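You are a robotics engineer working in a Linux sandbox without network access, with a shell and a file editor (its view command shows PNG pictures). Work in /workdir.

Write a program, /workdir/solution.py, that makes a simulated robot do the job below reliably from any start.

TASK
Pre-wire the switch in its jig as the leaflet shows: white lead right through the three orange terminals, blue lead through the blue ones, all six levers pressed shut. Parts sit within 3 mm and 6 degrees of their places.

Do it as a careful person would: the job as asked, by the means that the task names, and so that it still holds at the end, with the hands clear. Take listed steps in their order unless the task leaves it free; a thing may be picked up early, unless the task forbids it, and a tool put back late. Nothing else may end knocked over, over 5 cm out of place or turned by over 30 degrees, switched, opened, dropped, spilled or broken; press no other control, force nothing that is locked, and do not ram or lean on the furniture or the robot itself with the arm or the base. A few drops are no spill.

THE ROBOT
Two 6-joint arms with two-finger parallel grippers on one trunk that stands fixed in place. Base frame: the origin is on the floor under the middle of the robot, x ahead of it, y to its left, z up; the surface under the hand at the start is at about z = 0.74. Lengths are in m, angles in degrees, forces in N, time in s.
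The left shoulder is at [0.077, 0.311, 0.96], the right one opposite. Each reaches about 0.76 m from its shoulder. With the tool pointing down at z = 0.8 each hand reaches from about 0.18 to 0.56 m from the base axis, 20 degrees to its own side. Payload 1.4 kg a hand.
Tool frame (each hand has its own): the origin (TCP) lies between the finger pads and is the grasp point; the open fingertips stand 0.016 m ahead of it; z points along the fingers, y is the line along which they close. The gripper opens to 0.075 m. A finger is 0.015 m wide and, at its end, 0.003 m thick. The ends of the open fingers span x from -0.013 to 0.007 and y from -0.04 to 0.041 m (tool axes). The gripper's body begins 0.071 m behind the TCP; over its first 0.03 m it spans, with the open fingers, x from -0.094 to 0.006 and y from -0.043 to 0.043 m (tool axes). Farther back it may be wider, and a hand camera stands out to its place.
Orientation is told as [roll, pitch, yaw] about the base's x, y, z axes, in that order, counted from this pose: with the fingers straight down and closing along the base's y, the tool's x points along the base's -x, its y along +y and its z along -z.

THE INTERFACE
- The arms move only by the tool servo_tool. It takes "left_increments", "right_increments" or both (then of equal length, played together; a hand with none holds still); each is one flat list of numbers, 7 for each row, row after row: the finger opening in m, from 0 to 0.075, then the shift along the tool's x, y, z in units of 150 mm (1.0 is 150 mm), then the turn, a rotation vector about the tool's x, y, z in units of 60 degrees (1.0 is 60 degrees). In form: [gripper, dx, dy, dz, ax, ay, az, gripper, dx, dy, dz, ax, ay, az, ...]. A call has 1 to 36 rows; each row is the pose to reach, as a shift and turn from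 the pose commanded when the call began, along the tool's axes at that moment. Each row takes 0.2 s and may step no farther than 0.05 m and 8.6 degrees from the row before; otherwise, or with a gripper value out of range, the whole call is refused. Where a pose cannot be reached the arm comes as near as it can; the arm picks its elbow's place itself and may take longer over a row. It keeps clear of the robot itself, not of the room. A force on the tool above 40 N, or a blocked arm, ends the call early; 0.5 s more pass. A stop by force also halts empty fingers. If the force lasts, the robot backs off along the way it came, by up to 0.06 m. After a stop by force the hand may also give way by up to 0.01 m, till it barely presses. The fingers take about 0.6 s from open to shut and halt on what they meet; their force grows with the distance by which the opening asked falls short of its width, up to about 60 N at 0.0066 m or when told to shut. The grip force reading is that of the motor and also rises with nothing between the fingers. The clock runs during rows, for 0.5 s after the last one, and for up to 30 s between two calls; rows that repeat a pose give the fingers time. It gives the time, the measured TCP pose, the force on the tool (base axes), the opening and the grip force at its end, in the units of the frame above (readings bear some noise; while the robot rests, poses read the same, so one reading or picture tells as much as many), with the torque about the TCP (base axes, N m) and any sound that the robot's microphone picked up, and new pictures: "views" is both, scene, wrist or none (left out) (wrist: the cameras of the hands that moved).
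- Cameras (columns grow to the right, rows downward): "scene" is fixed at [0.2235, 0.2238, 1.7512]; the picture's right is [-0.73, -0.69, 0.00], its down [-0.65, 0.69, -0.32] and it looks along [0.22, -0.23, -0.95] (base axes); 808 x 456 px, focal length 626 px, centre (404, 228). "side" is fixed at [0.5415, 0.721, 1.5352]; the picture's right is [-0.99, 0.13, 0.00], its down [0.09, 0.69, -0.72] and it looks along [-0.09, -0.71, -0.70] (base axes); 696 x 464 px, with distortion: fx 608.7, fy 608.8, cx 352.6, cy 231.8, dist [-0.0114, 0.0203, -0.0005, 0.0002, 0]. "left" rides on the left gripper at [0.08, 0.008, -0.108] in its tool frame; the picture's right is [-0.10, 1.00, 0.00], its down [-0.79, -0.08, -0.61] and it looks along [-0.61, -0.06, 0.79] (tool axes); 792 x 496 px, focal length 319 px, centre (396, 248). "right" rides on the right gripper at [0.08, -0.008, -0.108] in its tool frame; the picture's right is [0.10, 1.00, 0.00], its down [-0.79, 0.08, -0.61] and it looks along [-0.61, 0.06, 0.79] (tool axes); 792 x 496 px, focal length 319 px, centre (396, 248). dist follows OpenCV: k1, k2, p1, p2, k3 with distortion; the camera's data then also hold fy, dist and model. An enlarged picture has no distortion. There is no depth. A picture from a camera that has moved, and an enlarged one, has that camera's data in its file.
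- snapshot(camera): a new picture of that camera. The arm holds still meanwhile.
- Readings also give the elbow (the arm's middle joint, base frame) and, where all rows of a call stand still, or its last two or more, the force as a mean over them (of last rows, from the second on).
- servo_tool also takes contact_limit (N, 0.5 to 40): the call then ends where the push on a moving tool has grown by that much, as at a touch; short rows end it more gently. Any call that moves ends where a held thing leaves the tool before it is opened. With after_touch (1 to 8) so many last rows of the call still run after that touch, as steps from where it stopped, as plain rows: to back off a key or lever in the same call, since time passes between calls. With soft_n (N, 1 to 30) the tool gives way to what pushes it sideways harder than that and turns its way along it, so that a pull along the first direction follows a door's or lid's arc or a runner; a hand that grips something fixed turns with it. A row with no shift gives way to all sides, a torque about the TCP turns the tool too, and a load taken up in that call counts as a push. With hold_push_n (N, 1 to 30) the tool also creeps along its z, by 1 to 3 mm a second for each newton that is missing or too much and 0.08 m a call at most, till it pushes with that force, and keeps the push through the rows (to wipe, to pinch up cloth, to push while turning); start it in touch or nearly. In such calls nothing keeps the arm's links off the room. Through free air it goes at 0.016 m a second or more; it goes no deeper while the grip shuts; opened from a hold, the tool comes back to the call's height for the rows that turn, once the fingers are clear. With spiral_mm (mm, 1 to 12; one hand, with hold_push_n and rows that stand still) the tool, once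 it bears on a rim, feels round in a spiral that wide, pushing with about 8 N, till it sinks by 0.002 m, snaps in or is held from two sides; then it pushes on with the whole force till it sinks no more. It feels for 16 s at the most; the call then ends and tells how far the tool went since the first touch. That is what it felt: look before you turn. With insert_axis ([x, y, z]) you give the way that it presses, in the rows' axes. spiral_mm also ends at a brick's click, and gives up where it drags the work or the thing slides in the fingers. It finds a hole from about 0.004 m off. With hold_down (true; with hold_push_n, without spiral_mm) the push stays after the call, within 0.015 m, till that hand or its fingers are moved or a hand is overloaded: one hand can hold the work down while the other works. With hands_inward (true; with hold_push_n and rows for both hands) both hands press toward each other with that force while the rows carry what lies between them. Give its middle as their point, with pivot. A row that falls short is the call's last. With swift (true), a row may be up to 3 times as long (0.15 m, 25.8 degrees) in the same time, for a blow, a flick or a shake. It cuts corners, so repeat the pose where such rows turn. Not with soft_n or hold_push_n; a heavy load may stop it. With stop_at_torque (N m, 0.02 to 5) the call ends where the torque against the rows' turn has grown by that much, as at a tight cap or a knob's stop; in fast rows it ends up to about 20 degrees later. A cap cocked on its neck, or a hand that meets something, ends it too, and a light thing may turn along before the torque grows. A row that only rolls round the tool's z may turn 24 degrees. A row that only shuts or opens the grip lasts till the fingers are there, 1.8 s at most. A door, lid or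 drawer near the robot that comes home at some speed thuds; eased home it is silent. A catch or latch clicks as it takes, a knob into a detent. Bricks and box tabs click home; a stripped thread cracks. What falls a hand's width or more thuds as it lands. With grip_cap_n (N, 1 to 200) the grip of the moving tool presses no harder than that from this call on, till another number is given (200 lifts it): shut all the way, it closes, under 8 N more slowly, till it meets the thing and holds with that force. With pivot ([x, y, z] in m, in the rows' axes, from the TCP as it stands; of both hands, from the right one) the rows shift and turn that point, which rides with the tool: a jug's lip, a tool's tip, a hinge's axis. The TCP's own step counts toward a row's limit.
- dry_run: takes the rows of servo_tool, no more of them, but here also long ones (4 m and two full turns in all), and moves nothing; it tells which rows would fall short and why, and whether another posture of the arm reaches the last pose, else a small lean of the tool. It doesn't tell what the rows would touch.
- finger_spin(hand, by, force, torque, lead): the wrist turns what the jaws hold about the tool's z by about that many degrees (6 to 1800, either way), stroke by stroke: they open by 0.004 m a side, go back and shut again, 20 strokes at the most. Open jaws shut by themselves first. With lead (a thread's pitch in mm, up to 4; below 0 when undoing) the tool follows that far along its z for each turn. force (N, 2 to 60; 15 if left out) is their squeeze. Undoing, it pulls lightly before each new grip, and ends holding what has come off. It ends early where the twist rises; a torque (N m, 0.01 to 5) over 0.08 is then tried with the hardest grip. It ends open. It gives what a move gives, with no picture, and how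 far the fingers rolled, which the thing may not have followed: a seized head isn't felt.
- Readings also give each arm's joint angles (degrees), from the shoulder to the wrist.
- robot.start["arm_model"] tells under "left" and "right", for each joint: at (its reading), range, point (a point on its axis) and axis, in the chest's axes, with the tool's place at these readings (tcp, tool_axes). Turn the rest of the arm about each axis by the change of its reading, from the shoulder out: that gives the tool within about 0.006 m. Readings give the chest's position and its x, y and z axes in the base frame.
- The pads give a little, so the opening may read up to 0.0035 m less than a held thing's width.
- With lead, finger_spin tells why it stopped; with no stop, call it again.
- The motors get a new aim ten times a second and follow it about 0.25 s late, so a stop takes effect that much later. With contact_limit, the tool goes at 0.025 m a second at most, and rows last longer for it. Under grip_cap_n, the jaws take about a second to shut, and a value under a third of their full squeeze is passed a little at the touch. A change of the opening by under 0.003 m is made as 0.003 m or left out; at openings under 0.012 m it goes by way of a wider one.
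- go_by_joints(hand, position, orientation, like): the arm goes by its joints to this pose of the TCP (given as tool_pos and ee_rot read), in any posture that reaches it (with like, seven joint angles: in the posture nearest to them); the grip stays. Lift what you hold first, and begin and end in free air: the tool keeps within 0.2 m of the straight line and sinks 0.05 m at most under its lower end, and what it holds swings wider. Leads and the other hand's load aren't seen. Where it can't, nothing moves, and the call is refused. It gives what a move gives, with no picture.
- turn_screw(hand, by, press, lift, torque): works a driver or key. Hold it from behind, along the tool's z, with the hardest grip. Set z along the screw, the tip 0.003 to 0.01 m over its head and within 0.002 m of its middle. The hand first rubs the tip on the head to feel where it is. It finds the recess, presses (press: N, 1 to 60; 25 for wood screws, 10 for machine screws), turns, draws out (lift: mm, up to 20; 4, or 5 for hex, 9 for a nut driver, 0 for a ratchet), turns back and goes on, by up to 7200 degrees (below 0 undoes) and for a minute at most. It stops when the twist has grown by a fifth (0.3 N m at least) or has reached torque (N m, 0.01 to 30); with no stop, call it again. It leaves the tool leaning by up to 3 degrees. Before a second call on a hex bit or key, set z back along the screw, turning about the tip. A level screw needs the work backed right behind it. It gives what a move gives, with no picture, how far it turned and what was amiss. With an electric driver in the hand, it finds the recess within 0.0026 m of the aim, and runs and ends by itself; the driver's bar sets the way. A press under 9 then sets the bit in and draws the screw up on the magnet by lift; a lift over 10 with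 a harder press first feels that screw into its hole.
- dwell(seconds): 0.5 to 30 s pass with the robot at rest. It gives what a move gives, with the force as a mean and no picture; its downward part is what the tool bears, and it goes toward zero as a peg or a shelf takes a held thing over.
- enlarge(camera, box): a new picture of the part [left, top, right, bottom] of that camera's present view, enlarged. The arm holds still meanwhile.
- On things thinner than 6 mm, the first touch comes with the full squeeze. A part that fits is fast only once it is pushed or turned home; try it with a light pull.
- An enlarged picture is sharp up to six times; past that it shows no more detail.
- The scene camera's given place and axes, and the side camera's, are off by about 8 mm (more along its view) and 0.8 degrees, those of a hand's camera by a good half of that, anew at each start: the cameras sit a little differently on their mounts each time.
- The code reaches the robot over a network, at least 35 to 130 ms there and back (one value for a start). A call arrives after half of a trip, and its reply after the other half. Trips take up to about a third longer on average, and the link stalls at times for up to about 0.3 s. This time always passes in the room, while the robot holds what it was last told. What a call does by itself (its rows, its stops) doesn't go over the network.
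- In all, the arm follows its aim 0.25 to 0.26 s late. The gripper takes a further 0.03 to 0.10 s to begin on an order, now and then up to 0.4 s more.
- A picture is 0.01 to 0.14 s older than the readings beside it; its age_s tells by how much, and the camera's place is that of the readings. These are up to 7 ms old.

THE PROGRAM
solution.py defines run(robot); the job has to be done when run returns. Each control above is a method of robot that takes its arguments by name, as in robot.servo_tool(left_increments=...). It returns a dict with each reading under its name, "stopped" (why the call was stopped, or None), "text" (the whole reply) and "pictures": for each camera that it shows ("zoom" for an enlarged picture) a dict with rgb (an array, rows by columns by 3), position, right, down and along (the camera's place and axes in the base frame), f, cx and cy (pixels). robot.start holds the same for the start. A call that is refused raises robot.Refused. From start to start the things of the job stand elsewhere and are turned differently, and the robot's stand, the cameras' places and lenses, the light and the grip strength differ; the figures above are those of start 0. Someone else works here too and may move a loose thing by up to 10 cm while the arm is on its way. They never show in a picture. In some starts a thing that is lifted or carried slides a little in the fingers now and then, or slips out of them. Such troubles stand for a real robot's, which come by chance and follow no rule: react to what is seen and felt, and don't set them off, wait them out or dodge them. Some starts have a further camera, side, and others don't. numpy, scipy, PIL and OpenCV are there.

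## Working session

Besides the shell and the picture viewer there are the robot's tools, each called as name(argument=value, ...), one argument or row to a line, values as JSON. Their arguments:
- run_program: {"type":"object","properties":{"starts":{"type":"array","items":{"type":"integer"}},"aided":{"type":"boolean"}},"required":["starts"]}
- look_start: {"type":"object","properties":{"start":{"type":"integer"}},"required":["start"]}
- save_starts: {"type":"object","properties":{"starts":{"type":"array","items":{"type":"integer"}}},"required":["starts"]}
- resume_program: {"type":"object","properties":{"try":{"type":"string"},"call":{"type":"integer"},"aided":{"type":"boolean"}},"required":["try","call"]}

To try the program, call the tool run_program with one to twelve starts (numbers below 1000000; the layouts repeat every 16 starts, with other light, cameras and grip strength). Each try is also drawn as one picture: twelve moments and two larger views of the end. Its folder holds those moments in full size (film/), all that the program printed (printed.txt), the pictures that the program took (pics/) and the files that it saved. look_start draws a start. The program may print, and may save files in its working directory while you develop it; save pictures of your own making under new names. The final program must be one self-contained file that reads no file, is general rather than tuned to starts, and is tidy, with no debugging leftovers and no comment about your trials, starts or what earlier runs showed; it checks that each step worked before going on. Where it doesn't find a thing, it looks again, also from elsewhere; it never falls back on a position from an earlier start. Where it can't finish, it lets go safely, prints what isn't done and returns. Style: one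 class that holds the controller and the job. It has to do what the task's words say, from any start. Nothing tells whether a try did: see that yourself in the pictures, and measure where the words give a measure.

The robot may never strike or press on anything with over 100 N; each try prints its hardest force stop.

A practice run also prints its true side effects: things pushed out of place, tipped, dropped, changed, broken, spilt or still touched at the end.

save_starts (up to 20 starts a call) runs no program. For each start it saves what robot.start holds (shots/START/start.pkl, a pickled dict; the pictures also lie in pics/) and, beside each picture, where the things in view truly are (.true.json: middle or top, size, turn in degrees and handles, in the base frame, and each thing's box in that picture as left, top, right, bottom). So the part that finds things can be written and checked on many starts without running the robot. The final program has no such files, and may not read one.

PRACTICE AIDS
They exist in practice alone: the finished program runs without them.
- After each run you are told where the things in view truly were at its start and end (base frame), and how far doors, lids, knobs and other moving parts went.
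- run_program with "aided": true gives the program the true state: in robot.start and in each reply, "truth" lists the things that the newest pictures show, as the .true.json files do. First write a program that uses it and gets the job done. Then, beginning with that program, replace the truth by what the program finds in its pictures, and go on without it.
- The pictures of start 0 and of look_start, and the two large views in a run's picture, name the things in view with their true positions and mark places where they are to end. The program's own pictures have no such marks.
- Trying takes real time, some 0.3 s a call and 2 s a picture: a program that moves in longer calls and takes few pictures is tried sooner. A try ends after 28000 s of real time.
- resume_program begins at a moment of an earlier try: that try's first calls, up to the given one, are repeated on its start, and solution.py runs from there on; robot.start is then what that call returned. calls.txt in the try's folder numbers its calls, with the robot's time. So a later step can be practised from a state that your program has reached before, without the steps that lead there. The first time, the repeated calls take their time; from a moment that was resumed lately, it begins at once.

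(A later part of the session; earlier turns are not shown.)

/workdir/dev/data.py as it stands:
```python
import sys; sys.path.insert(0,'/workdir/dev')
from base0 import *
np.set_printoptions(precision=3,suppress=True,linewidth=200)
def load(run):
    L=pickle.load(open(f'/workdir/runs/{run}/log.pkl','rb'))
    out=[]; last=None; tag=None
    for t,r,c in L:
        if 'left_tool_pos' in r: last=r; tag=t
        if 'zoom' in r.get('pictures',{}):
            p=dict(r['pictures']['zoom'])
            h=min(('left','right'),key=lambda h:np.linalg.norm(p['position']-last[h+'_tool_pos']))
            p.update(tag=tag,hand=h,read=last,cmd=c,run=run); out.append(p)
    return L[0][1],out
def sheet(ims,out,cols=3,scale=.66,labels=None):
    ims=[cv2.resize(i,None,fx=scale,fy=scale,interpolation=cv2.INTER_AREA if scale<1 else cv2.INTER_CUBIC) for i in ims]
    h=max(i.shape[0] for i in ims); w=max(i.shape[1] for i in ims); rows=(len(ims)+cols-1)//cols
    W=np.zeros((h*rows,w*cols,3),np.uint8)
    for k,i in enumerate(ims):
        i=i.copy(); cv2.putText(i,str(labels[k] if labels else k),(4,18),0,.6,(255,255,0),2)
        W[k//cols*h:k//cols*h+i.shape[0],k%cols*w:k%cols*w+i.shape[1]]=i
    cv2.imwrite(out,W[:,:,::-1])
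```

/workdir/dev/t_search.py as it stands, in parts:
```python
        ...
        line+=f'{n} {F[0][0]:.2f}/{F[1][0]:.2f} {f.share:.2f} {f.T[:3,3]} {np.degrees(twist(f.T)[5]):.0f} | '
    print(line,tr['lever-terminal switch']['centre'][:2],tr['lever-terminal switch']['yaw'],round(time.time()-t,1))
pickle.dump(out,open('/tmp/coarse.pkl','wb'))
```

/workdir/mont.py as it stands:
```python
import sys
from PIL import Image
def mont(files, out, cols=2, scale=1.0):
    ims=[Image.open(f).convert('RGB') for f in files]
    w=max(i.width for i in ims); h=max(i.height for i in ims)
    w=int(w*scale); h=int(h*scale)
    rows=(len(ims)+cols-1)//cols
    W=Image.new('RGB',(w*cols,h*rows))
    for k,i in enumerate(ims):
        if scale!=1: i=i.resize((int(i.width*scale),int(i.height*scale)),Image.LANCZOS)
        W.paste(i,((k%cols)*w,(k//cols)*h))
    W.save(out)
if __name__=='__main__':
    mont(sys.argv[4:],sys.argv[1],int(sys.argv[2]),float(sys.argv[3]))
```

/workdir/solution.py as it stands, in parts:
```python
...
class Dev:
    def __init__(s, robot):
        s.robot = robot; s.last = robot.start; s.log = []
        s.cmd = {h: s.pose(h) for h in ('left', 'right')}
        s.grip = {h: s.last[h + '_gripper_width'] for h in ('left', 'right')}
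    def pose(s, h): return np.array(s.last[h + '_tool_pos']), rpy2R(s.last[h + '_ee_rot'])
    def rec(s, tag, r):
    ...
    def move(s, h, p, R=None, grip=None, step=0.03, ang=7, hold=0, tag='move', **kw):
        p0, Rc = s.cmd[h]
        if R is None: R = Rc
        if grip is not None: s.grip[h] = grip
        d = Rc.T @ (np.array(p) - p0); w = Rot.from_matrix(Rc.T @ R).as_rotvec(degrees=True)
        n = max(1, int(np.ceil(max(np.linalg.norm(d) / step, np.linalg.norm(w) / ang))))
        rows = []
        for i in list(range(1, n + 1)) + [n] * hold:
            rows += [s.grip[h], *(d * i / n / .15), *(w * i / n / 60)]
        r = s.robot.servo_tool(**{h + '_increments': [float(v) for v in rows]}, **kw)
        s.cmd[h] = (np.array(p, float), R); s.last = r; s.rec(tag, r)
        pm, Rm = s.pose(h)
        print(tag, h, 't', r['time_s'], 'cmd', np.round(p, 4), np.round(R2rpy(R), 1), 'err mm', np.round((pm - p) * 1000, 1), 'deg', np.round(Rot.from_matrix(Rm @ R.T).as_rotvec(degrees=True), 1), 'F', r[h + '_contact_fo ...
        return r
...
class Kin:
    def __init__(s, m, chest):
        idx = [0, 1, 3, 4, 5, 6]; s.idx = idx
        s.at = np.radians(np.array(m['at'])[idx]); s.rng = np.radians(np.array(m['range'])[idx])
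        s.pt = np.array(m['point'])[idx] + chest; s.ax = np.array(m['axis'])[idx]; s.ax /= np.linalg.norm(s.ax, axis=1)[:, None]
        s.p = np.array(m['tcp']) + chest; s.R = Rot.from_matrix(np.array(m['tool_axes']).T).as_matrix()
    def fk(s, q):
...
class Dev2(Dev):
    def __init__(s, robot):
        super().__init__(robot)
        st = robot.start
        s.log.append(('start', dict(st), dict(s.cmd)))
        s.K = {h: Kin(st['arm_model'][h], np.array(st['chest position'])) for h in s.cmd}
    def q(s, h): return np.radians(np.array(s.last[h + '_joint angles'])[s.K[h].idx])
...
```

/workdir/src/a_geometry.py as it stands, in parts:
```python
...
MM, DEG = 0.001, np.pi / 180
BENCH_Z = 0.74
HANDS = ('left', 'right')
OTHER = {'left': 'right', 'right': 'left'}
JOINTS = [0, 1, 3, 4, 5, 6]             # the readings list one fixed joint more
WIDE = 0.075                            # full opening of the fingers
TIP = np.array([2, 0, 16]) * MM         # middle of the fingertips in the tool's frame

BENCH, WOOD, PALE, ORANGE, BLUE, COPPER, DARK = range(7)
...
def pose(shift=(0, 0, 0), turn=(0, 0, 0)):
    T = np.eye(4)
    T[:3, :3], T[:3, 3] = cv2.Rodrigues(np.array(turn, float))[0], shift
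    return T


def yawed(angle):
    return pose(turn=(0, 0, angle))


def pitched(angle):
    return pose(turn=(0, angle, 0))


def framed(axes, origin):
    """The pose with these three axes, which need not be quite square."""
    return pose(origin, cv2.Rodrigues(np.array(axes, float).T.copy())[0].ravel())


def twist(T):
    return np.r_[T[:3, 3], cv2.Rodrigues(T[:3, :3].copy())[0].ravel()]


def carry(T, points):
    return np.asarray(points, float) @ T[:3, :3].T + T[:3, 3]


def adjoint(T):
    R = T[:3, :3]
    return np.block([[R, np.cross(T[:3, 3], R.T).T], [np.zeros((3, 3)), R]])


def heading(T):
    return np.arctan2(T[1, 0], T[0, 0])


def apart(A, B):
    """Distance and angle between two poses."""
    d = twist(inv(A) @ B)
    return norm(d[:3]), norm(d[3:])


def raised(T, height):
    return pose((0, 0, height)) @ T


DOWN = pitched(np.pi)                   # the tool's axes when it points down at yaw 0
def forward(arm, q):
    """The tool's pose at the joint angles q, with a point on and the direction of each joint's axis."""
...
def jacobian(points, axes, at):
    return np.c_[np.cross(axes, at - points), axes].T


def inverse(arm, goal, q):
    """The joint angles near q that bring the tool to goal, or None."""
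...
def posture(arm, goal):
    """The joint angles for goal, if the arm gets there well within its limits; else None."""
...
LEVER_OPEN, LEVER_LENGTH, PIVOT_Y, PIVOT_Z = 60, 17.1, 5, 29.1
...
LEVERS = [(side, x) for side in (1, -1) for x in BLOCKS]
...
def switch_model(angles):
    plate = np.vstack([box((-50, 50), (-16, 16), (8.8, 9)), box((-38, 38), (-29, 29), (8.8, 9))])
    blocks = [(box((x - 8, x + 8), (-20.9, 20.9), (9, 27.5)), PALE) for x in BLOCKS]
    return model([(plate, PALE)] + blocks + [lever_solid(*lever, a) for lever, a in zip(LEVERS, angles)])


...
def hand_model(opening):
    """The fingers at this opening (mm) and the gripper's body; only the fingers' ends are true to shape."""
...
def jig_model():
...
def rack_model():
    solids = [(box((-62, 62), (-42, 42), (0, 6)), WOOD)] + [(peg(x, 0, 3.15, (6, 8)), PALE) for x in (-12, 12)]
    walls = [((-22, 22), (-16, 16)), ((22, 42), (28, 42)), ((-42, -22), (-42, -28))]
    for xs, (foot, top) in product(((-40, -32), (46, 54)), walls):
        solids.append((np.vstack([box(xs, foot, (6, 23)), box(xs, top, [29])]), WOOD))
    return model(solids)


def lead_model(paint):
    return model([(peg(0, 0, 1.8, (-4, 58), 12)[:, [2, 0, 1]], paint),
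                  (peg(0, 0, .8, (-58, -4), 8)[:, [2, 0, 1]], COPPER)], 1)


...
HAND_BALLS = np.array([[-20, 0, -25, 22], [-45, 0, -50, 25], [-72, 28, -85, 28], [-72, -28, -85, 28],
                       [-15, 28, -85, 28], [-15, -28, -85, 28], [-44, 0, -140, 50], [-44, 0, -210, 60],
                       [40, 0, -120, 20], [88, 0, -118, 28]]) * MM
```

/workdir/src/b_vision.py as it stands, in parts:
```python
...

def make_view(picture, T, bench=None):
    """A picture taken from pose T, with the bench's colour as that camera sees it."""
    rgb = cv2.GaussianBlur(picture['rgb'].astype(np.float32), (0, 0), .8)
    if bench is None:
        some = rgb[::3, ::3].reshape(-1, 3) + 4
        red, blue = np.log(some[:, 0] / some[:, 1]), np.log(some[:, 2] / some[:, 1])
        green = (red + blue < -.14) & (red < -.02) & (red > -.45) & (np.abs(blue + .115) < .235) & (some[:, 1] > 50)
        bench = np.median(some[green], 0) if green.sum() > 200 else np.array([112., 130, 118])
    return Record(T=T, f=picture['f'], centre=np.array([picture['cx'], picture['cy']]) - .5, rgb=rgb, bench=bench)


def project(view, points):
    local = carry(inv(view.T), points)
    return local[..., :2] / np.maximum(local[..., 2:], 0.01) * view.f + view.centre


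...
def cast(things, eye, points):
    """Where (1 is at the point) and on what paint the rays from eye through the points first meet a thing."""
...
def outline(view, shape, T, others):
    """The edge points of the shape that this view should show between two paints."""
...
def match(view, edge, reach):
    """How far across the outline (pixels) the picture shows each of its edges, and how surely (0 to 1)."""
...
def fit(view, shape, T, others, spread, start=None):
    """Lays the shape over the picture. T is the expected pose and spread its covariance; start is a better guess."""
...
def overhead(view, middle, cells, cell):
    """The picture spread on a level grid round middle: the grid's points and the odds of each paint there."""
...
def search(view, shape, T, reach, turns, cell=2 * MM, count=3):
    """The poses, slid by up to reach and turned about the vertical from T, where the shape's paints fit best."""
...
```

```bash
cd /workdir; python3 - <<'E'
import sys; sys.path.insert(0,'dev')
from data import *
L=pickle.load(open('runs/006_start12/log.pkl','rb'))
for t,r,c in L:
    for k,p in r.get('pictures',{}).items():
        if t in('zoom','snap'): print(t,k,{a:(b if a!='rgb' else b.shape) for a,b in p.items()}, [k for k in r if k not in ('truth','pictures')])
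    if t=='snap': break
E
```

```text
zoom zoom {'position': array([0.203, 0.259, 1.009]), 'right': array([ 0.099,  0.995, -0.001]), 'down': array([ 0.794, -0.079,  0.602]), 'along': array([ 0.599, -0.06 , -0.798]), 'f': 970.3, 'cx': 396.0, 'cy': 267.8, 'age_s': 0.032, 'rgb': (496, 792, 3)} ['stopped', 'text', '3.04 times; it has an f, cx and cy of its own']
zoom zoom {'position': array([0.203, 0.259, 1.009]), 'right': array([0.1  , 0.995, 0.001]), 'down': array([ 0.795, -0.08 ,  0.602]), 'along': array([ 0.599, -0.06 , -0.799]), 'f': 970.3, 'cx': 396.0, 'cy': 267.8, 'age_s': 0.046, 'rgb': (496, 792, 3)} ['stopped', 'text', '3.04 times; it has an f, cx and cy of its own']
zoom zoom {'position': array([0.203, 0.259, 1.009]), 'right': array([ 0.1  ,  0.995, -0.001]), 'down': array([ 0.795, -0.079,  0.601]), 'along': array([ 0.598, -0.06 , -0.799]), 'f': 1578.4, 'cx': 396.0, 'cy': 337.1, 'age_s': 0.05, 'rgb': (496, 792, 3)} ['stopped', 'text', '4.95 times; it has an f, cx and cy of its own']
zoom zoom {'position': array([0.202, 0.259, 1.008]), 'right': array([ 0.1  ,  0.995, -0.   ]), 'down': array([ 0.791, -0.08 ,  0.606]), 'along': array([ 0.603, -0.061, -0.795]), 'f': 1578.4, 'cx': 396.0, 'cy': 337.1, 'age_s': 0.031, 'rgb': (496, 792, 3)} ['stopped', 'text', '4.95 times; it has an f, cx and cy of its own']
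zoom zoom {'position': array([0.202, 0.259, 1.008]), 'right': array([ 0.1  ,  0.995, -0.001]), 'down': array([ 0.792, -0.079,  0.605]), 'along': array([ 0.602, -0.062, -0.796]), 'f': 1578.4, 'cx': 396.0, 'cy': 337.1, 'age_s': 0.022, 'rgb': (496, 792, 3)} ['stopped', 'text', '4.95 times; it has an f, cx and cy of its own']
snap left {'position': array([0.202, 0.259, 1.008]), 'right': array([ 0.1  ,  0.995, -0.001]), 'down': array([ 0.792, -0.079,  0.605]), 'along': array([ 0.602, -0.062, -0.796]), 'f': 318.9, 'cx': 396.0, 'cy': 248.0, 'age_s': 0.039, 'rgb': (496, 792, 3)} ['stopped', 'text', 'taken']
```

```bash
cd /workdir/src; cat > c_control.py <<'E'

# ---------------------------------------------------------------- the robot and its job

def sigmas(*values):
    """Standard deviations of a pose from three in mm and three in degrees."""
    return np.array(values, float) * np.repeat([MM, DEG], 3)


def read_pose(reading, hand):
    roll, pitch, yaw = np.array(reading[hand + '_ee_rot']) * DEG
    return pose(reading[hand + '_tool_pos']) @ yawed(yaw) @ pitched(pitch) @ pose(turn=(roll, 0, 0)) @ DOWN


def camera_pose(picture):
    return framed([picture['right'], picture['down'], picture['along']], picture['position'])


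def fingertips(point, yaw=0, lean=0):
    """The tool's pose with its tips at point (mm); it leans toward its camera's side."""
    return pose(np.array(point) * MM) @ yawed(yaw * DEG) @ pitched(-lean * DEG) @ DOWN @ pose(-TIP)


def backed(T, distance):
    return T @ pose((0, 0, -distance))


class Wiring:
    def __init__(self, robot):
        self.robot = robot
        self.frames, self.covariance = {}, np.zeros((0, 0))
        self.arms = {hand: self.make_arm(hand) for hand in HANDS}
        self.lenses = {}
        self.shapes = {'jig': jig_model(), 'rack': rack_model(), 'white': lead_model(PALE), 'blue': lead_model(BLUE)}
        self.levers = dict.fromkeys(LEVERS, LEVER_OPEN)
        self.clutter = None
        for hand in HANDS:
            self.enter(hand, None, None, np.full(6, 2 * DEG))
        for camera in (*HANDS, 'scene'):
            picture = robot.start['pictures'][camera]
            T, parent, doubt = camera_pose(picture), None, sigmas(8, 8, 12, .8, .8, .8)
            if camera in HANDS:
                T, parent, doubt = inv(read_pose(robot.start, camera)) @ T, camera, sigmas(4, 4, 4, .35, .35, .35)
            self.enter(camera + ' camera', parent, T, doubt)
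            self.lenses[camera] = Record(mount=T, f=picture['f'], centre=np.array([picture['cx'], picture['cy']]),
                                         size=np.array(picture['rgb'].shape[1::-1]), bench=bench_colour(picture['rgb']))

    def make_arm(self, hand):
        start = self.robot.start
        chain, chest = start['arm_model'][hand], framed(start['chest axes'], start['chest position'])
        axes = np.array(chain['axis'])[JOINTS] @ chest[:3, :3].T
        arm = Record(points=carry(chest, chain['point'])[JOINTS], axes=axes / norm(axes, axis=1, keepdims=True),
                     zero=np.array(chain['at'])[JOINTS] * DEG, tool=chest @ framed(chain['tool_axes'], chain['tcp']),
                     limits=(np.array(chain['range'])[JOINTS] + MARGINS) * DEG, offset=np.zeros(6),
                     command=read_pose(start, hand), grip=start[hand + '_gripper_width'], way=np.zeros(6),
                     lag=np.c_[np.zeros(6), PLAY], lag_doubt=np.tile(np.eye(2) * (0.3 * DEG) ** 2, (6, 1, 1)))
        arm.q, arm.opening = inverse(arm, arm.command, arm.zero), arm.grip
        return arm

    # ------------------------------------------------------------ what is where

    def enter(self, name, parent, T, doubt):
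        """Starts afresh on the pose of name, given in its parent's frame."""
        if name not in self.frames:
            self.frames[name] = Record(slot=slice(len(self.covariance), len(self.covariance) + 6))
            self.covariance = np.pad(self.covariance, (0, 6))
        frame = self.frames[name]
        frame.parent, frame.T = parent, T
        self.covariance[frame.slot] = self.covariance[:, frame.slot] = 0
        self.loosen(name, doubt)

    def loosen(self, name, doubt):
        slot = self.frames[name].slot
        self.covariance[slot, slot] += np.diag(doubt ** 2)

    def attach(self, name, parent, doubt):
        """From now on name rides with parent."""
        frame, T = self.frames[name], self.where(name)
        change = np.eye(len(self.covariance))
        change[frame.slot] = adjoint(inv(T)) @ (self.sway(name) - self.sway(parent))
        self.covariance = change @ self.covariance @ change.T
        frame.parent, frame.T = parent, inv(self.where(parent)) @ T
        self.loosen(name, doubt)

    def where(self, name):
        if name is None:
            return np.eye(4)
        if name in HANDS:
            return forward(self.arms[name], self.joints(name))[0]
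        return self.where(self.frames[name].parent) @ self.frames[name].T

    def joints(self, hand):
        return self.arms[hand].q + self.arms[hand].offset

    def sway(self, name):
        """How the errors that the filter keeps move name, as twists in the base frame."""
        if name is None:
            return np.zeros((6, len(self.covariance)))
        frame = self.frames[name]
        J = self.sway(frame.parent)
        if name in HANDS:
            J[:, frame.slot] = jacobian(*forward(self.arms[name], self.joints(name))[1:], np.zeros(3))
        else:
            J[:, frame.slot] = adjoint(self.where(name))
        return J

    def shape(self, name):
        if name in HANDS:
            return hand_model(round(self.arms[name].opening / MM, 1))
        return switch_model(tuple(self.levers.values())) if name == 'switch' else self.shapes[name]

    def others(self, name):
        names = [n for n in self.frames if n != name and not n.endswith('camera')]
        return [(self.shape(n), self.where(n)) for n in names]

    # ------------------------------------------------------------ looking

    def picture(self, camera, about=None, margin=0.015):
        """A new view: the whole, or enlarged round the points about."""
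        lens = self.lenses[camera]
        if about is None:
            picture = self.robot.snapshot(camera=camera)['pictures'][camera]
        else:
            plain = Record(T=self.where(camera + ' camera'), f=lens.f, centre=lens.centre)
            pixels = project(plain, about)
            room = np.ptp(pixels, axis=0) + 2 * margin * lens.f / norm(np.mean(about, 0) - plain.T[:3, 3])
            half = lens.size * np.clip((room / lens.size).max(), 1 / 5, 1) / 2
            middle = np.clip((pixels.min(0) + pixels.max(0)) / 2, half, lens.size - half)
            corners = np.r_[middle - half, middle + half].round().astype(int).tolist()
            picture = self.robot.enlarge(camera=camera, box=corners)['pictures']['zoom']
        if camera in HANDS:
            self.note_pose(camera, camera_pose(picture) @ inv(lens.mount))
        lens.bench = bench_colour(picture['rgb'], lens.bench)
        return Record(camera=camera + ' camera', T=self.where(camera + ' camera'), bench=lens.bench, f=picture['f'],
                      centre=np.array([picture['cx'], picture['cy']]) - .5,
                      rgb=cv2.GaussianBlur(picture['rgb'].astype(np.float32), (0, 0), .8))

    def look(self, camera, *names, margin=0.015):
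        return self.picture(camera, np.vstack([carry(self.where(n), self.shape(n).points[::5]) for n in names]), margin)

    def measure(self, view, name, starts=(None,), least=0.5):
        """Fits name in the view and, if at least that share of its outline is there, updates the filter."""
        view.T, T, shape, others = self.where(view.camera), self.where(name), self.shape(name), self.others(name)
        H = adjoint(inv(T)) @ (self.sway(name) - self.sway(view.camera))
        noise = np.diag(FIT_NOISE ** 2)
        spread = H @ self.covariance @ H.T + noise
        found = max((fit(view, shape, T, others, spread, start) for start in starts), key=lambda f: f.share)
        self.last_fit = found
        if found.share < least or found.count < 20:
            return False
        gain = self.covariance @ H.T @ inv(spread)
        errors = gain @ twist(inv(T) @ found.T)
        self.covariance -= gain @ (spread - inv(inv(spread) + found.info)) @ gain.T
        for key, frame in self.frames.items():
            error = errors[frame.slot]
            if key in HANDS:
                self.arms[key].offset += error
            else:
                frame.T = frame.T @ pose(error[:3], error[3:])
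        view.T = self.where(view.camera)
        return True

    def spot(self, view, name, reach=0.04, turn=12):
        """Like measure, for a level thing that may be as far as reach and turn (degrees) from where it is expected."""
        view.T = self.where(view.camera)
        turns = np.arange(-turn, turn + 1, 4) * DEG
        return self.measure(view, name, search(view, self.shape(name), self.where(name), reach, turns, count=2))

    # ------------------------------------------------------------ moving

    def note_pose(self, hand, T):
        arm = self.arms[hand]
        q = inverse(arm, T, arm.q)
        self.loosen(hand, np.full(6, DRIFT * np.sqrt(np.abs(q - arm.q).sum())))
        arm.q = q

    def note(self, reply):
        for hand, arm in self.arms.items():
            self.note_pose(hand, read_pose(reply, hand))
            arm.opening = reply[hand + '_gripper_width'] or SHUT
        self.reading = reply

    def command(self, hand, aims, **options):
        """Sends the poses of these motor angles as rows. False if the robot cut the move short."""
        arm, rows = self.arms[hand], []
        last = arm.command
        for aim in aims:
            step = twist(inv(last) @ forward(arm, aim)[0])
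            parts = int(max(norm(step[:3]) / 0.045, norm(step[3:]) / (8 * DEG))) + 1
            rows += [last @ pose(step[:3] * k / parts, step[3:] * k / parts) for k in range(1, parts + 1)]
            last = rows[-1]
        while rows:
            batch, rows = rows[:20], rows[20:]
            numbers = [np.r_[arm.grip, twist(inv(arm.command) @ T) / ROW_UNITS] for T in batch]
            reply = self.robot.servo_tool(**{hand + '_increments': np.ravel(numbers).tolist()}, **options)
            self.note(reply)
            arm.command = batch[-1]
            if reply['stopped']:
                arm.command, arm.way = read_pose(reply, hand), np.zeros(6)
                arm.lag_doubt[:, 0, 0] += DEG ** 2
                return False
        return True

    def follow(self, hand, path, free=True, rest=1, **options):
        """Leads the joints along the path, each motor ahead of its joint by the play that friction gives it."""
        arm = self.arms[hand]
        began, at, aims = arm.q, arm.q, []
        for q in np.array(path) - arm.offset:
            moves = np.abs(q - at) > 0.03 * DEG
            way = np.where(moves, np.sign(q - at), arm.way)
            lead = arm.lag[:, 0] + way * arm.lag[:, 1]
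            if len(path) > 1 and not aims:
                aims.append(at + lead)
            aims.append(q + lead)
            at, arm.way = np.where(moves, q, at), way
        done = self.command(hand, aims + aims[-1:] * rest, **options)
        arm.lag_doubt[:, 0, 0] += (0.3 * DEG) ** 2 * (0.03 + np.abs(arm.q - began).sum())
        if done and free:
            self.learn_lag(arm, aims[-1] - arm.q, np.abs(at - began) > 0.03 * DEG)
        return done

    @staticmethod
    def learn_lag(arm, lag, driven):
        """Updates the middle and the half width of each driven joint's play."""
        for k in np.nonzero(driven)[0]:
            H = np.array([1, arm.way[k]])
            gain = arm.lag_doubt[k] @ H / (H @ arm.lag_doubt[k] @ H + (0.04 * DEG) ** 2)
            arm.lag[k] = np.clip(arm.lag[k] + gain * (lag[k] - H @ arm.lag[k]), (-2 * DEG, 0), (2 * DEG, 2.5 * DEG))
            arm.lag_doubt[k] += np.diag([0, (0.03 * DEG) ** 2]) - np.outer(gain, H @ arm.lag_doubt[k])

    def line(self, hand, goals, pace=0.012):
        """Joint angles along straight lines through the goals, pace apart."""
        arm, T, q, path = self.arms[hand], self.where(hand), self.joints(hand), []
        for goal in goals:
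            step = twist(inv(T) @ goal)
            parts = int(max(norm(step[:3]), norm(step[3:]) * 0.2) / pace) + 1
            for k in range(1, parts + 1):
                nearer = inverse(arm, T @ pose(step[:3] * k / parts, step[3:] * k / parts), q)
                q = q if nearer is None or nearer[2] < STRAIGHT else nearer
                path.append(q)
            T = goal
        return path

    def settle(self, hand, goal, within=0.4 * MM):
        """Creeps up on a goal in free air that the hand has nearly reached."""
        for _ in range(6):
            distance, angle = apart(self.where(hand), goal)
            if distance < within and angle < within / 0.08:
                return True
            self.follow(hand, self.line(hand, [goal]))
        return False

    def move(self, hand, goal, within=None, pace=0.012):
        self.follow(hand, self.line(hand, [goal], pace))
        return within is None or self.settle(hand, goal, within)

    def travel(self, hand, goal, within=None):
        """Goes to goal by way of a height that clears everything on the bench."""
        arm, here = self.arms[hand], self.where(hand)
        path = self.line(hand, [raised(here, max(SAFE_Z - here[2, 3], 0))], 0.02)
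        end = posture(arm, goal)
        if end is None:
            raise RuntimeError(f'the {hand} hand cannot reach where it has to go')
        above = posture(arm, raised(goal, max(SAFE_Z - goal[2, 3], 0)))
        for q in (end,) if above is None else (above, end):
            distance, angle = apart(forward(arm, path[-1])[0], forward(arm, q)[0])
            path += list(np.linspace(path[-1], q, int(max(distance / 0.025, angle / (6 * DEG))) + 2)[1:])
        self.follow(hand, path, rest=2)
        return within is None or self.settle(hand, goal, within)

    def fingers(self, hand, opening):
        arm = self.arms[hand]
        rows = 2 + int(abs(opening - arm.opening) / 0.02)
        arm.grip = opening
        self.note(self.robot.servo_tool(**{hand + '_increments': [opening, 0, 0, 0, 0, 0, 0] * rows}))
        return arm.opening

    def park(self, hand):
        self.travel(hand, fingertips((220, 470 if hand == 'left' else -470, 930)))

    # ------------------------------------------------------------ planning

    def clearance(self, hand, T):
        """The least gap between the hand at T and what stands on the bench."""
        centres, radii = carry(T, HAND_BALLS[:, :3]), HAND_BALLS[:, 3]
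        height = centres[:, 2] - BENCH_Z
        gaps = height - 0.01
        if self.clutter is not None:
            cells = ((centres[:, :2] - self.clutter.origin) / self.clutter.cell).round().astype(int)
            away = self.clutter.away[tuple(np.clip(cells[:, ::-1], 0, np.array(self.clutter.away.shape) - 1).T)]
            low = np.hypot(np.maximum(away, 0), np.maximum(height - CLUTTER_HEIGHT, 0))
            gaps = np.min([gaps, low, away * np.cos(LEAFLET_LEAN) + height * np.sin(LEAFLET_LEAN)], 0)
        return (gaps - radii).min()

    def strain(self, hand, T):
        """How awkward this pose is for the hand: infinite out of reach, large near obstacles or stretched."""
        q = posture(self.arms[hand], T)
        if q is None:
            return np.inf
        return (max(0, 0.025 - self.clearance(hand, T)) / 0.01) ** 2 + (max(0, 60 * DEG - q[2]) / (20 * DEG)) ** 2

    def gap_between_hands(self, hand, T):
        mine, others = carry(T, HAND_BALLS[:, :3]), carry(self.where(OTHER[hand]), HAND_BALLS[:, :3])
        return (norm(mine[:, None] - others, axis=2) - HAND_BALLS[:, 3] - HAND_BALLS[:, 3:]).min()

    def face(self, hand, target, bearing, elevation, distance):
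        """Points the hand's camera at target from as near this bearing and elevation (degrees) as it can."""
        options = []
        for turn, rise, more in product((0, 15, -15, 30, -30, 50, -50), (0, 10, -10, 20), (0, 0.04, 0.08)):
            eye = self.frames[hand + ' camera'].T[:3, 3] + SIGHT * (distance + more)
            T = pose(target) @ yawed((bearing + turn) * DEG) @ pitched((elevation + rise - 66) * DEG) @ DOWN @ pose(-eye)
            options.append((abs(turn) / 20 + abs(rise) / 10 + more / 0.05, T))
        best = (np.inf, None)
        for cost, T in sorted(options, key=lambda option: option[0]):
            if cost < best[0] and T[2, 3] > BENCH_Z + 0.085 and self.gap_between_hands(hand, T) > 0.035:
                best = min(best, (cost + self.strain(hand, T), T), key=lambda option: option[0])
        return best[0] < 10 and self.travel(hand, best[1])

    def bearing(self, hand, target):
        """The direction (degrees) from the hand's shoulder to target."""
        return np.arctan2(*(target - self.arms[hand].points[0])[1::-1]) / DEG

E
python3 - <<'E'
s=open('a_geometry.py').read()
s=s.replace('''TIP = np.array([2, 0, 16]) * MM         # middle of the fingertips in the tool's frame
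''','''SHUT = -0.002                           # the pads give: true opening where it reads 0
TIP = np.array([2, 0, 16]) * MM         # middle of the fingertips in the tool's frame
SIGHT = np.array([-0.4, 0, 0.917])      # a hand camera's line of sight that passes clear of its fingers
SAFE_Z = BENCH_Z + 0.135                # the TCP travels at least this high
CLUTTER_HEIGHT, LEAFLET_LEAN = 0.09, 20 * DEG
ROW_UNITS = np.repeat([0.15, 60 * DEG], 3)
PLAY = np.array([.5, 1.3, 1, .7, .6, .7]) * DEG     # first guess of how far each joint trails its motor
MARGINS = np.array([[8, -8], [8, -8], [33, -8], [7, -7], [8, -8], [7, -7]])     # kept from the joints' limits
STRAIGHT = 24 * DEG                     # the elbow is never stretched beyond this
DRIFT = 0.08 * DEG                      # change of the joint readings' errors over a radian of travel
FIT_NOISE = np.repeat([0.15 * MM, 0.12 * DEG], 3)
''')
open('a_geometry.py','w').write(s)
s=open('b_vision.py').read()
a=s.index('def make_view'); b=s.index('def project')
s=s[:a]+'''def bench_colour(rgb, usual=(112, 130, 118)):
    """The colour of the green bench in this picture, if enough of it shows."""
    some = cv2.blur(rgb, (3, 3))[::3, ::3].reshape(-1, 3) + 4.
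    red, blue = np.log(some[:, 0] / some[:, 1]), np.log(some[:, 2] / some[:, 1])
    green = (red + blue < -.14) & (-.45 < red) & (red < -.02) & (-.35 < blue) & (blue < .12) & (some[:, 1] > 50)
    return np.median(some[green], 0) if green.mean() > 0.03 else np.array(usual, float)


'''+s[b:]
open('b_vision.py','w').write(s)
E
cat > d_job.py <<'E'
    # ------------------------------------------------------------ finding the things

    def calibrate(self, hand):
        """Learns how the hand's camera sits from the open fingertips."""
        self.fingers(hand, WIDE)
        return self.measure(self.look(hand, hand, margin=0.012), hand)

    def survey(self):
        """Finds jig, rack and switch in the scene picture."""
        view = self.picture('scene')
        middle = pose((0.46, 0, BENCH_Z))
        for name in ('jig', 'rack', 'switch'):
            starts = search(view, self.shape(name), middle, (0.2, 0.42), np.arange(0, 360, 10) * DEG, count=1)
            self.enter(name, None, starts[0], sigmas(30, 30, .5, .2, .2, 10))
            self.spot(self.look('scene', name, margin=0.03), name, 0.02, 8)
        return view

    def map_clutter(self, view):
        """Notes how far each spot of the bench is from things that are no part of this job."""
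        view.T, cell = self.where(view.camera), 4 * MM
        grid, odds = overhead(view, np.array([0.56, 0.04, BENCH_Z]), (62, 115), cell)
        ours = np.isfinite(cast(self.others(None), view.T[:3, 3], grid.reshape(-1, 3))[0]).reshape(grid.shape[:2])
        taken = (odds[..., BENCH] + odds[..., DARK] < 0.25) & (cv2.dilate(np.uint8(ours), np.ones((7, 7))) == 0)
        taken = cv2.morphologyEx(cv2.morphologyEx(np.uint8(taken), cv2.MORPH_OPEN, np.ones((2, 2))), cv2.MORPH_CLOSE, np.ones((5, 5)))
        away = cv2.distanceTransform(1 - taken, cv2.DIST_L2, 5) - cv2.distanceTransform(taken, cv2.DIST_L2, 5)
        self.clutter = Record(away=away * cell, origin=grid[0, 0, :2], cell=cell)

    def prepare(self):
        for hand in HANDS:
            self.park(hand)
            self.calibrate(hand)
        scene = self.survey()
        for hand in HANDS:
            jig = self.where('jig')[:3, 3]
            self.face(hand, jig, self.bearing(hand, jig), 55, 0.28)
            self.spot(self.look(hand, 'jig', margin=0.05), 'jig', 0.05)
            self.park(hand)
        self.map_clutter(scene)

E
cat > ../dev/wrap.py <<'E'

import time, pickle, sys
np.set_printoptions(precision=2, suppress=True, linewidth=200)
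U = np.repeat([1000, 1 / DEG], 3)
class Dbg(Wiring):
    verbose = False
    def __init__(self, robot):
        self.n = 0; self.lines = []; self.truth = {}; self.log = []
        super().__init__(robot); self.reading = robot.start; self.keep(robot.start)
    def keep(self, r):
        for t in r.get('truth', []): self.truth[t['name']] = t
    def say(self, *a):
        self.lines.append('%6.1f ' % self.reading['time_s'] + ' '.join(str(x) for x in a))
    def flush(self):
        open('dbg.txt', 'w').write('\n'.join(self.lines) + '\n'); pickle.dump(self.log, open('views.pkl', 'wb'))
    def picture(self, camera, about=None, margin=0.015):
        rb = self.robot; me = self
        class P:
            def __getattr__(s, k):
                def f(**kw):
                    r = getattr(rb, k)(**kw); me.keep(r); me.pic = list(r['pictures'].values())[0]; return r
                return f
        self.robot = P()
        try: v = super().picture(camera, about, margin)
        finally: self.robot = rb
        self.n += 1; v.n = self.n; v.im = v.rgb.astype(np.uint8).copy(); v.png = cv2.imencode('.jpg', self.pic['rgb'][:, :, ::-1], [1, 95])[1]
        cv2.imwrite('v%03d.jpg' % v.n, v.im[:, :, ::-1]); return v
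    def state(self):
        return dict(T={n: self.where(n) for n in self.frames}, P=self.covariance.copy(), levers=dict(self.levers), opening={h: a.opening for h, a in self.arms.items()},
                    q={h: a.q.copy() for h, a in self.arms.items()}, parent={n: f.parent for n, f in self.frames.items()}, truth=dict(self.truth))
    def measure(self, view, name, starts=(None,), least=0.5):
        T0 = inv(self.where(view.camera)) @ self.where(name); before = self.state(); t = time.time()
        H = adjoint(inv(self.where(name))) @ (self.sway(name) - self.sway(view.camera)); S = H @ self.covariance @ H.T + np.diag(FIT_NOISE ** 2)
        ok = super().measure(view, name, starts, least); f = self.last_fit
        Tc = before['T'][view.camera]; d = twist(inv(Tc @ T0) @ f.T)
        self.say('v%d' % view.n, view.camera, name, 'OK' if ok else 'FAIL', 'share %.2f n %d' % (f.share, f.count), 'inn', d * U, 'sig', np.sqrt(np.diag(S)) * U, 'chi %.1f' % np.sqrt(d @ solve(S, d)))
        v = Record(**vars(view)); v.T = Tc
        e = outline(v, self.shape(name), f.T, [(self.shape(n), before['T'][n]) for n in self.frames if n != name and not n.endswith('camera')])
        if len(e.pixels):
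            off, w = match(v, e, 3)
            for p, o, k in zip(e.pixels, off, w):
                cv2.circle(view.im, tuple((p * 16).round().astype(int)), 16, (0, 255, 0) if k > .3 and abs(o) < 1.5 else (255, 0, 255) if k > .3 else (255, 0, 0), -1, cv2.LINE_AA, 4)
        cv2.imwrite('v%03d.jpg' % view.n, view.im[:, :, ::-1])
        self.log.append(dict(n=view.n, png=view.png, f=view.f, centre=view.centre, bench=view.bench, camera=view.camera, name=name, ok=ok, share=f.share, before=before, after=self.state(), S=S, fit=f.T, starts=starts))
        return ok
    def note(self, reply):
        super().note(reply); self.keep(reply)
        extra = [k for k in reply if not (k.startswith('left_') or k.startswith('right_') or k.startswith('chest') or k in ('time_s', 'text', 'truth', 'pictures', 'stopped'))]
        if reply['stopped'] or extra: self.say('REPLY', reply['stopped'], {k: reply[k] for k in extra})
    def follow(self, hand, path, free=True, rest=1, **options):
        r = super().follow(hand, path, free, rest, **options); arm = self.arms[hand]
        goal = forward(arm, path[-1])[0]; T = self.where(hand)
        if self.verbose: self.say('  follow', hand, len(path), 'to', goal[:3, 3] * 1000, 'err', (T[:3, 3] - goal[:3, 3]) * 1000, 'dq', (self.joints(hand) - path[-1]) / DEG, 'way', arm.way.astype(int), 'F', self.reading[hand + '_contact_force'], 'w', round(arm.opening * 1000, 1))
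        return r
    def tell(self, name):
        key = {'switch': 'lever-terminal switch', 'white': 'white bridge lead', 'blue': 'blue bridge lead'}[name]
        T = self.where(name); t = self.truth.get(key)
        self.say('TELL', name, carry(T, (0, 0, .014 if name == 'switch' else 0)) * 1000, 'yaw %.1f' % (heading(T) / DEG), 'truth', t and (t['centre'], t['yaw'], t['tilt']))
E
cat > ../dev/x1.py <<'E'
def run(robot):
    w = Dbg(robot); w.verbose = True
    try:
        w.prepare(); w.tell('switch')
        cv2.imwrite('clutter.png', cv2.resize(np.clip(128 + w.clutter.away * 1000, 0, 255).astype(np.uint8) // np.where(w.clutter.away > 0, 1, 2).astype(np.uint8), None, fx=3, fy=3))
        goal = w.where('jig') @ pose((0, 0, .018))
        opts = []
        for hand, yaw, lean in product(HANDS, (0, 90, 180, 270), (0, 15, 30)):
            G = fingertips((0, 0, 13), yaw, lean)
            opts.append((w.strain(hand, w.where('switch') @ G) + w.strain(hand, goal @ G) + lean / 20, hand, yaw, lean))
        opts.sort(); w.say(opts[:5]); c, hand, yaw, lean = opts[0]
        if c > 50: return
        G = fingertips((0, 0, 13), yaw, lean)
        w.travel(hand, backed(w.where('switch') @ G, .09))
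        w.loosen('switch', sigmas(3, 3, 0, 0, 0, 2))
        w.spot(w.look(hand, 'switch', margin=.03), 'switch', .02); w.tell('switch')
        w.move(hand, backed(w.where('switch') @ G, .04), 1 * MM)
        w.measure(w.look(hand, 'switch'), 'switch')
        w.move(hand, w.where('switch') @ G, .7 * MM, .008)
        w.measure(w.look(hand, 'switch'), 'switch')
        w.say('width', w.fingers(hand, 0), w.fingers(hand, 0), w.reading[hand + '_grasp_force'])
        w.attach('switch', hand, sigmas(1.5, 1.5, 1, 2, 2, 2))
        w.move(hand, raised(w.where(hand), .05))
        w.measure(w.look(hand, 'switch'), 'switch'); w.tell('switch')
        def at(h): return raised(w.where('jig') @ pose((0, 0, .018)), h) @ inv(w.frames['switch'].T)
        w.travel(hand, at(.03), 1 * MM)
        v = w.look(hand, 'switch', 'jig'); w.measure(v, 'jig'); w.measure(v, 'switch')
        w.move(hand, at(.016), .4 * MM)
        v = w.look(hand, 'switch', 'jig'); w.measure(v, 'jig'); w.measure(v, 'switch')
        w.settle(hand, at(.016))
        w.follow(hand, w.line(hand, [at(-.003)], .003), free=False)
        v = w.look(hand, 'switch', 'jig'); w.measure(v, 'jig'); w.measure(v, 'switch')
        w.say('in jig', twist(inv(w.where('jig')) @ w.where('switch')) * U)
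        w.attach('switch', 'jig', sigmas(1, 1, 1, 1, 1, 1)); w.fingers(hand, .07)
        w.move(hand, backed(w.where(hand), .07))
        v = w.look(hand, 'switch', 'jig'); w.measure(v, 'jig'); w.measure(v, 'switch'); w.tell('switch')
        w.say('in jig', twist(w.frames['switch'].T) * U)
        for h in HANDS: w.say(h, 'offset', w.arms[h].offset / DEG, 'lag', w.arms[h].lag.T / DEG)
    finally: w.flush()
E
cd ..; cat > build.sh <<'E'
#!/bin/bash
cat src/a_geometry.py src/b_vision.py src/c_control.py src/d_job.py > /tmp/main.py
if [ -n "$1" ]; then sed '/^def run(robot)/,$d' /tmp/main.py | cat - dev/wrap.py "$1" > solution.py; else cp /tmp/main.py solution.py; fi
python3 -c "import ast;ast.parse(open('solution.py').read())"
E
chmod +x build.sh; ./build.sh dev/x1.py
```

```text
(no output)
```

run_program(
  starts=[12],
  aided=true,
)

```text
start 12: the program ran to its end; ended at 35 s after 20 calls; force stops 0; side effects: none; picture: runs/007_start12/film.png
truly, at the start (base frame, m): lever-terminal switch middle [0.46, 0.137, 0.754], turned 90.0 degrees; white bridge lead middle [0.452, -0.24, 0.765], turned -90.0 degrees; blue bridge lead middle [0.408, -0.24, 0.765], turned -90.0 degrees; grey bell push module middle [0.42, 0.34, 0.757], turned -90.0 degrees; white socket module middle [0.42, 0.285, 0.757], turned -90.0 degrees; red pigtail middle [0.511, 0.334, 0.788], turned -90.0 degrees; brown pigtail middle [0.512, 0.302, 0.788], turned -90.0 degrees; cream switch module middle [0.42, 0.23, 0.757], turned -90.0 degrees; white pigtail middle [0.512, 0.268, 0.788], turned -90.0 degrees; blue pigtail middle [0.547, 0.333, 0.788], turned -90.0 degrees; green pigtail middle [0.547, 0.3, 0.788], turned -90.0 degrees; black pigtail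 middle [0.548, 0.268, 0.788], turned -90.0 degrees; first orange terminal lever middle [0.45, 0.156, 0.776], turned to 60.0 degrees (shut 0.0, open 60.0); yellow pigtail middle [0.548, 0.236, 0.788], turned -90.0 degrees; white face plate middle [0.44, 0.655, 0.757], turned -90.0 degrees; first blue terminal lever middle [0.469, 0.156, 0.776], turned to 60.0 degrees (shut 0.0, open 60.0)
truly, at the end (base frame, m): lever-terminal switch middle [0.46, 0.137, 0.754], turned 90.0 degrees; white bridge lead middle [0.452, -0.24, 0.765], turned -90.0 degrees; blue bridge lead middle [0.408, -0.24, 0.765], turned -90.0 degrees; grey bell push module middle [0.42, 0.34, 0.757], turned -90.0 degrees; white socket module middle [0.42, 0.285, 0.757], turned -90.0 degrees; white face plate middle [0.44, 0.655, 0.757], turned -90.0 degrees; red pigtail middle [0.511, 0.334, 0.788], turned -90.0 degrees; cream switch module middle [0.42, 0.23, 0.757], turned -90.0 degrees; brown pigtail middle [0.512, 0.302, 0.788], turned -90.0 degrees; blue pigtail middle [0.547, 0.333, 0.788], turned -90.0 degrees; white pigtail middle [0.512, 0.268, 0.788], turned -90.0 degrees; green pigtail middle [0.547, 0.3, 0.788], turned -90.0 degrees; black pigtail middle [0.548, 0.268, 0.788], turned -90.0 degrees; first orange terminal lever middle [0.45, 0.156, 0.776], turned to 60.0 degrees (shut 0.0, open 60.0); yellow pigtail middle [0.548, 0.236, 0.788], turned -90.0 degrees; first blue terminal lever middle [0.469, 0.156, 0.776], turned to 60.0 degrees (shut 0.0, open 60.0)
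truly, parts that move: first orange terminal lever turns from 0 (shut) to 60 (open) degrees: 60 at the start, 60 to 60 on the way, 60 at the end; first blue terminal lever turns from 0 (shut) to 60 (open) degrees: 60 at the start, 60 to 60 on the way, 60 at the end; third blue terminal lever turns from 0 (shut) to 60 (open) degrees: 60 at the start, 60 to 60 on the way, 60 at the end; third orange terminal lever turns from 0 (shut) to 60 (open) degrees: 60 at the start, 60 to 60 on the way, 60 at the end; second blue terminal lever turns from 0 (shut) to 60 (open) degrees: 60 at the start, 60 to 60 on the way, 60 at the end; second orange terminal lever turns from 0 (shut) to 60 (open) degrees: 60 at the start, 60 to 60 on the way, 60 at the end
```

```bash
cd /workdir; cat runs/007_start12/dbg.txt; ls runs/007_start12; python3 mont.py /tmp/s.png 3 0.6 runs/007_start12/v*.jpg runs/007_start12/clutter.png
```

```text
   2.4 REPLY None {"left joints allow a turn about the tool's z of": [80.0, -170.0]}
   2.4   follow left 6 to [222. 470. 946.] err [-0.2 -0.1  0.4] dq [-0.   -0.19  0.08 -0.03  0.01 -0.  ] way [-1 -1  1 -1 -1 -1] F [1.3, 0.5, 0.6] w 75.0
   3.4 REPLY None {"left joints allow a turn about the tool's z of": [80.0, -170.0]}
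   3.4 v1 left camera left OK share 1.00 n 211 inn [-3.17  3.9   3.59  0.01  0.12 -0.27] sig [4.06 4.09 4.03 0.37 0.37 0.37] chi 1.7
   6.9 REPLY None {"right joints allow a turn about the tool's z of": [170.0, -80.0]}
   6.9   follow right 11 to [ 222. -470.  946.] err [0.1 0.3 1.2] dq [ 0.22 -0.37  0.07 -0.03  0.25  0.22] way [-1 -1  1 -1  1 -1] F [0.8, -1.7, 0.1] w 75.0
   7.8 REPLY None {"right joints allow a turn about the tool's z of": [170.0, -80.0]}
   7.8 v2 right camera right OK share 1.00 n 211 inn [ 5.72 -0.14 -4.98 -0.05 -0.1  -0.01] sig [4.06 4.09 4.03 0.37 0.37 0.37] chi 1.9
   7.8 v4 scene camera jig OK share 0.99 n 516 inn [ 1.59  0.9  -4.5   0.09  0.67 -0.43] sig [34.17 34.25 12.15  0.83  0.83 10.03] chi 0.9
   7.8 v5 scene camera rack OK share 0.70 n 307 inn [ 6.55 23.    0.77  0.09  0.26 -0.5 ] sig [32.01 32.67  1.72  0.59  0.52 10.03] chi 0.9
   7.8 v6 scene camera switch OK share 0.82 n 385 inn [-5.03 -0.83 -0.66 -0.13  0.3  -0.81] sig [31.32 31.39  1.9   0.42  0.39 10.03] chi 0.9
  14.1 REPLY None {"left joints allow a turn about the tool's z of": [110.0, -130.0]}
  16.0 REPLY None {"left joints allow a turn about the tool's z of": [120.0, -120.0]}
  16.0   follow left 24 to [431.48 -28.1  876.66] err [-3.28 -4.5  -1.76] dq [ 0.67  0.58 -0.69  0.31  0.13  0.15] way [ 1  1 -1  1  1  1] F [-2.6, 2.5, -0.3] w 75.0
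  16.0 v7 left camera jig OK share 0.98 n 502 inn [-2.59 -2.13  1.7   0.54 -1.71  1.07] sig [22.8  22.4  21.72  2.93  2.78  2.96] chi 1.8
  20.8 REPLY None {"left joints allow a turn about the tool's z of": [80.0, -160.0]}
  22.7 REPLY None {"left joints allow a turn about the tool's z of": [80.0, -170.0]}
  22.7   follow left 24 to [222. 470. 946.] err [-2.83  0.15 -0.88] dq [-0.51 -0.57  0.73 -0.33 -0.13 -0.38] way [-1 -1  1 -1 -1 -1] F [2.0, 0.2, 0.5] w 75.0
  27.3 REPLY None {"right joints allow a turn about the tool's z of": [120.0, -120.0]}
  28.5 REPLY None {"right joints allow a turn about the tool's z of": [120.0, -120.0]}
  28.5   follow right 20 to [407.61 -81.68 883.  ] err [-4.41  1.68 -2.3 ] dq [ 0.25 -0.14  0.76 -0.23 -0.74 -0.16] way [ 1  1 -1 -1 -1  1] F [-2.1, -1.3, -0.2] w 75.0
  28.5 v8 right camera jig OK share 0.98 n 523 inn [ 5.54  9.31 -6.25 -1.04 -4.14  2.86] sig [21.56 21.94 19.58  3.13  2.55  2.95] chi 3.8
  33.2 REPLY None {"right joints allow a turn about the tool's z of": [170.0, -80.0]}
  34.6 REPLY None {"right joints allow a turn about the tool's z of": [170.0, -70.0]}
  34.6   follow right 20 to [ 222. -470.  946.] err [-1.53 -2.01  0.05] dq [-0.5   0.22 -0.19  0.17  0.09 -0.38] way [-1 -1  1  1  1 -1] F [1.5, -1.0, 1.1] w 75.0
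  34.6 TELL switch [464.66 144.96 754.08] yaw 89.8 truth ([0.46, 0.137, 0.754], 90.0, 0)
  34.6 [(np.float64(inf), 'left', 0, 0), (inf, 'left', 0, 15), (inf, 'left', 0, 30), (inf, 'left', 90, 0), (inf, 'left', 90, 15)]
calls.txt
clutter.png
dbg.txt
film
film.png
pics
printed.txt
solution.py
v001.jpg
v002.jpg
v003.jpg
v004.jpg
v005.jpg
v006.jpg
v007.jpg
v008.jpg
views.pkl
```

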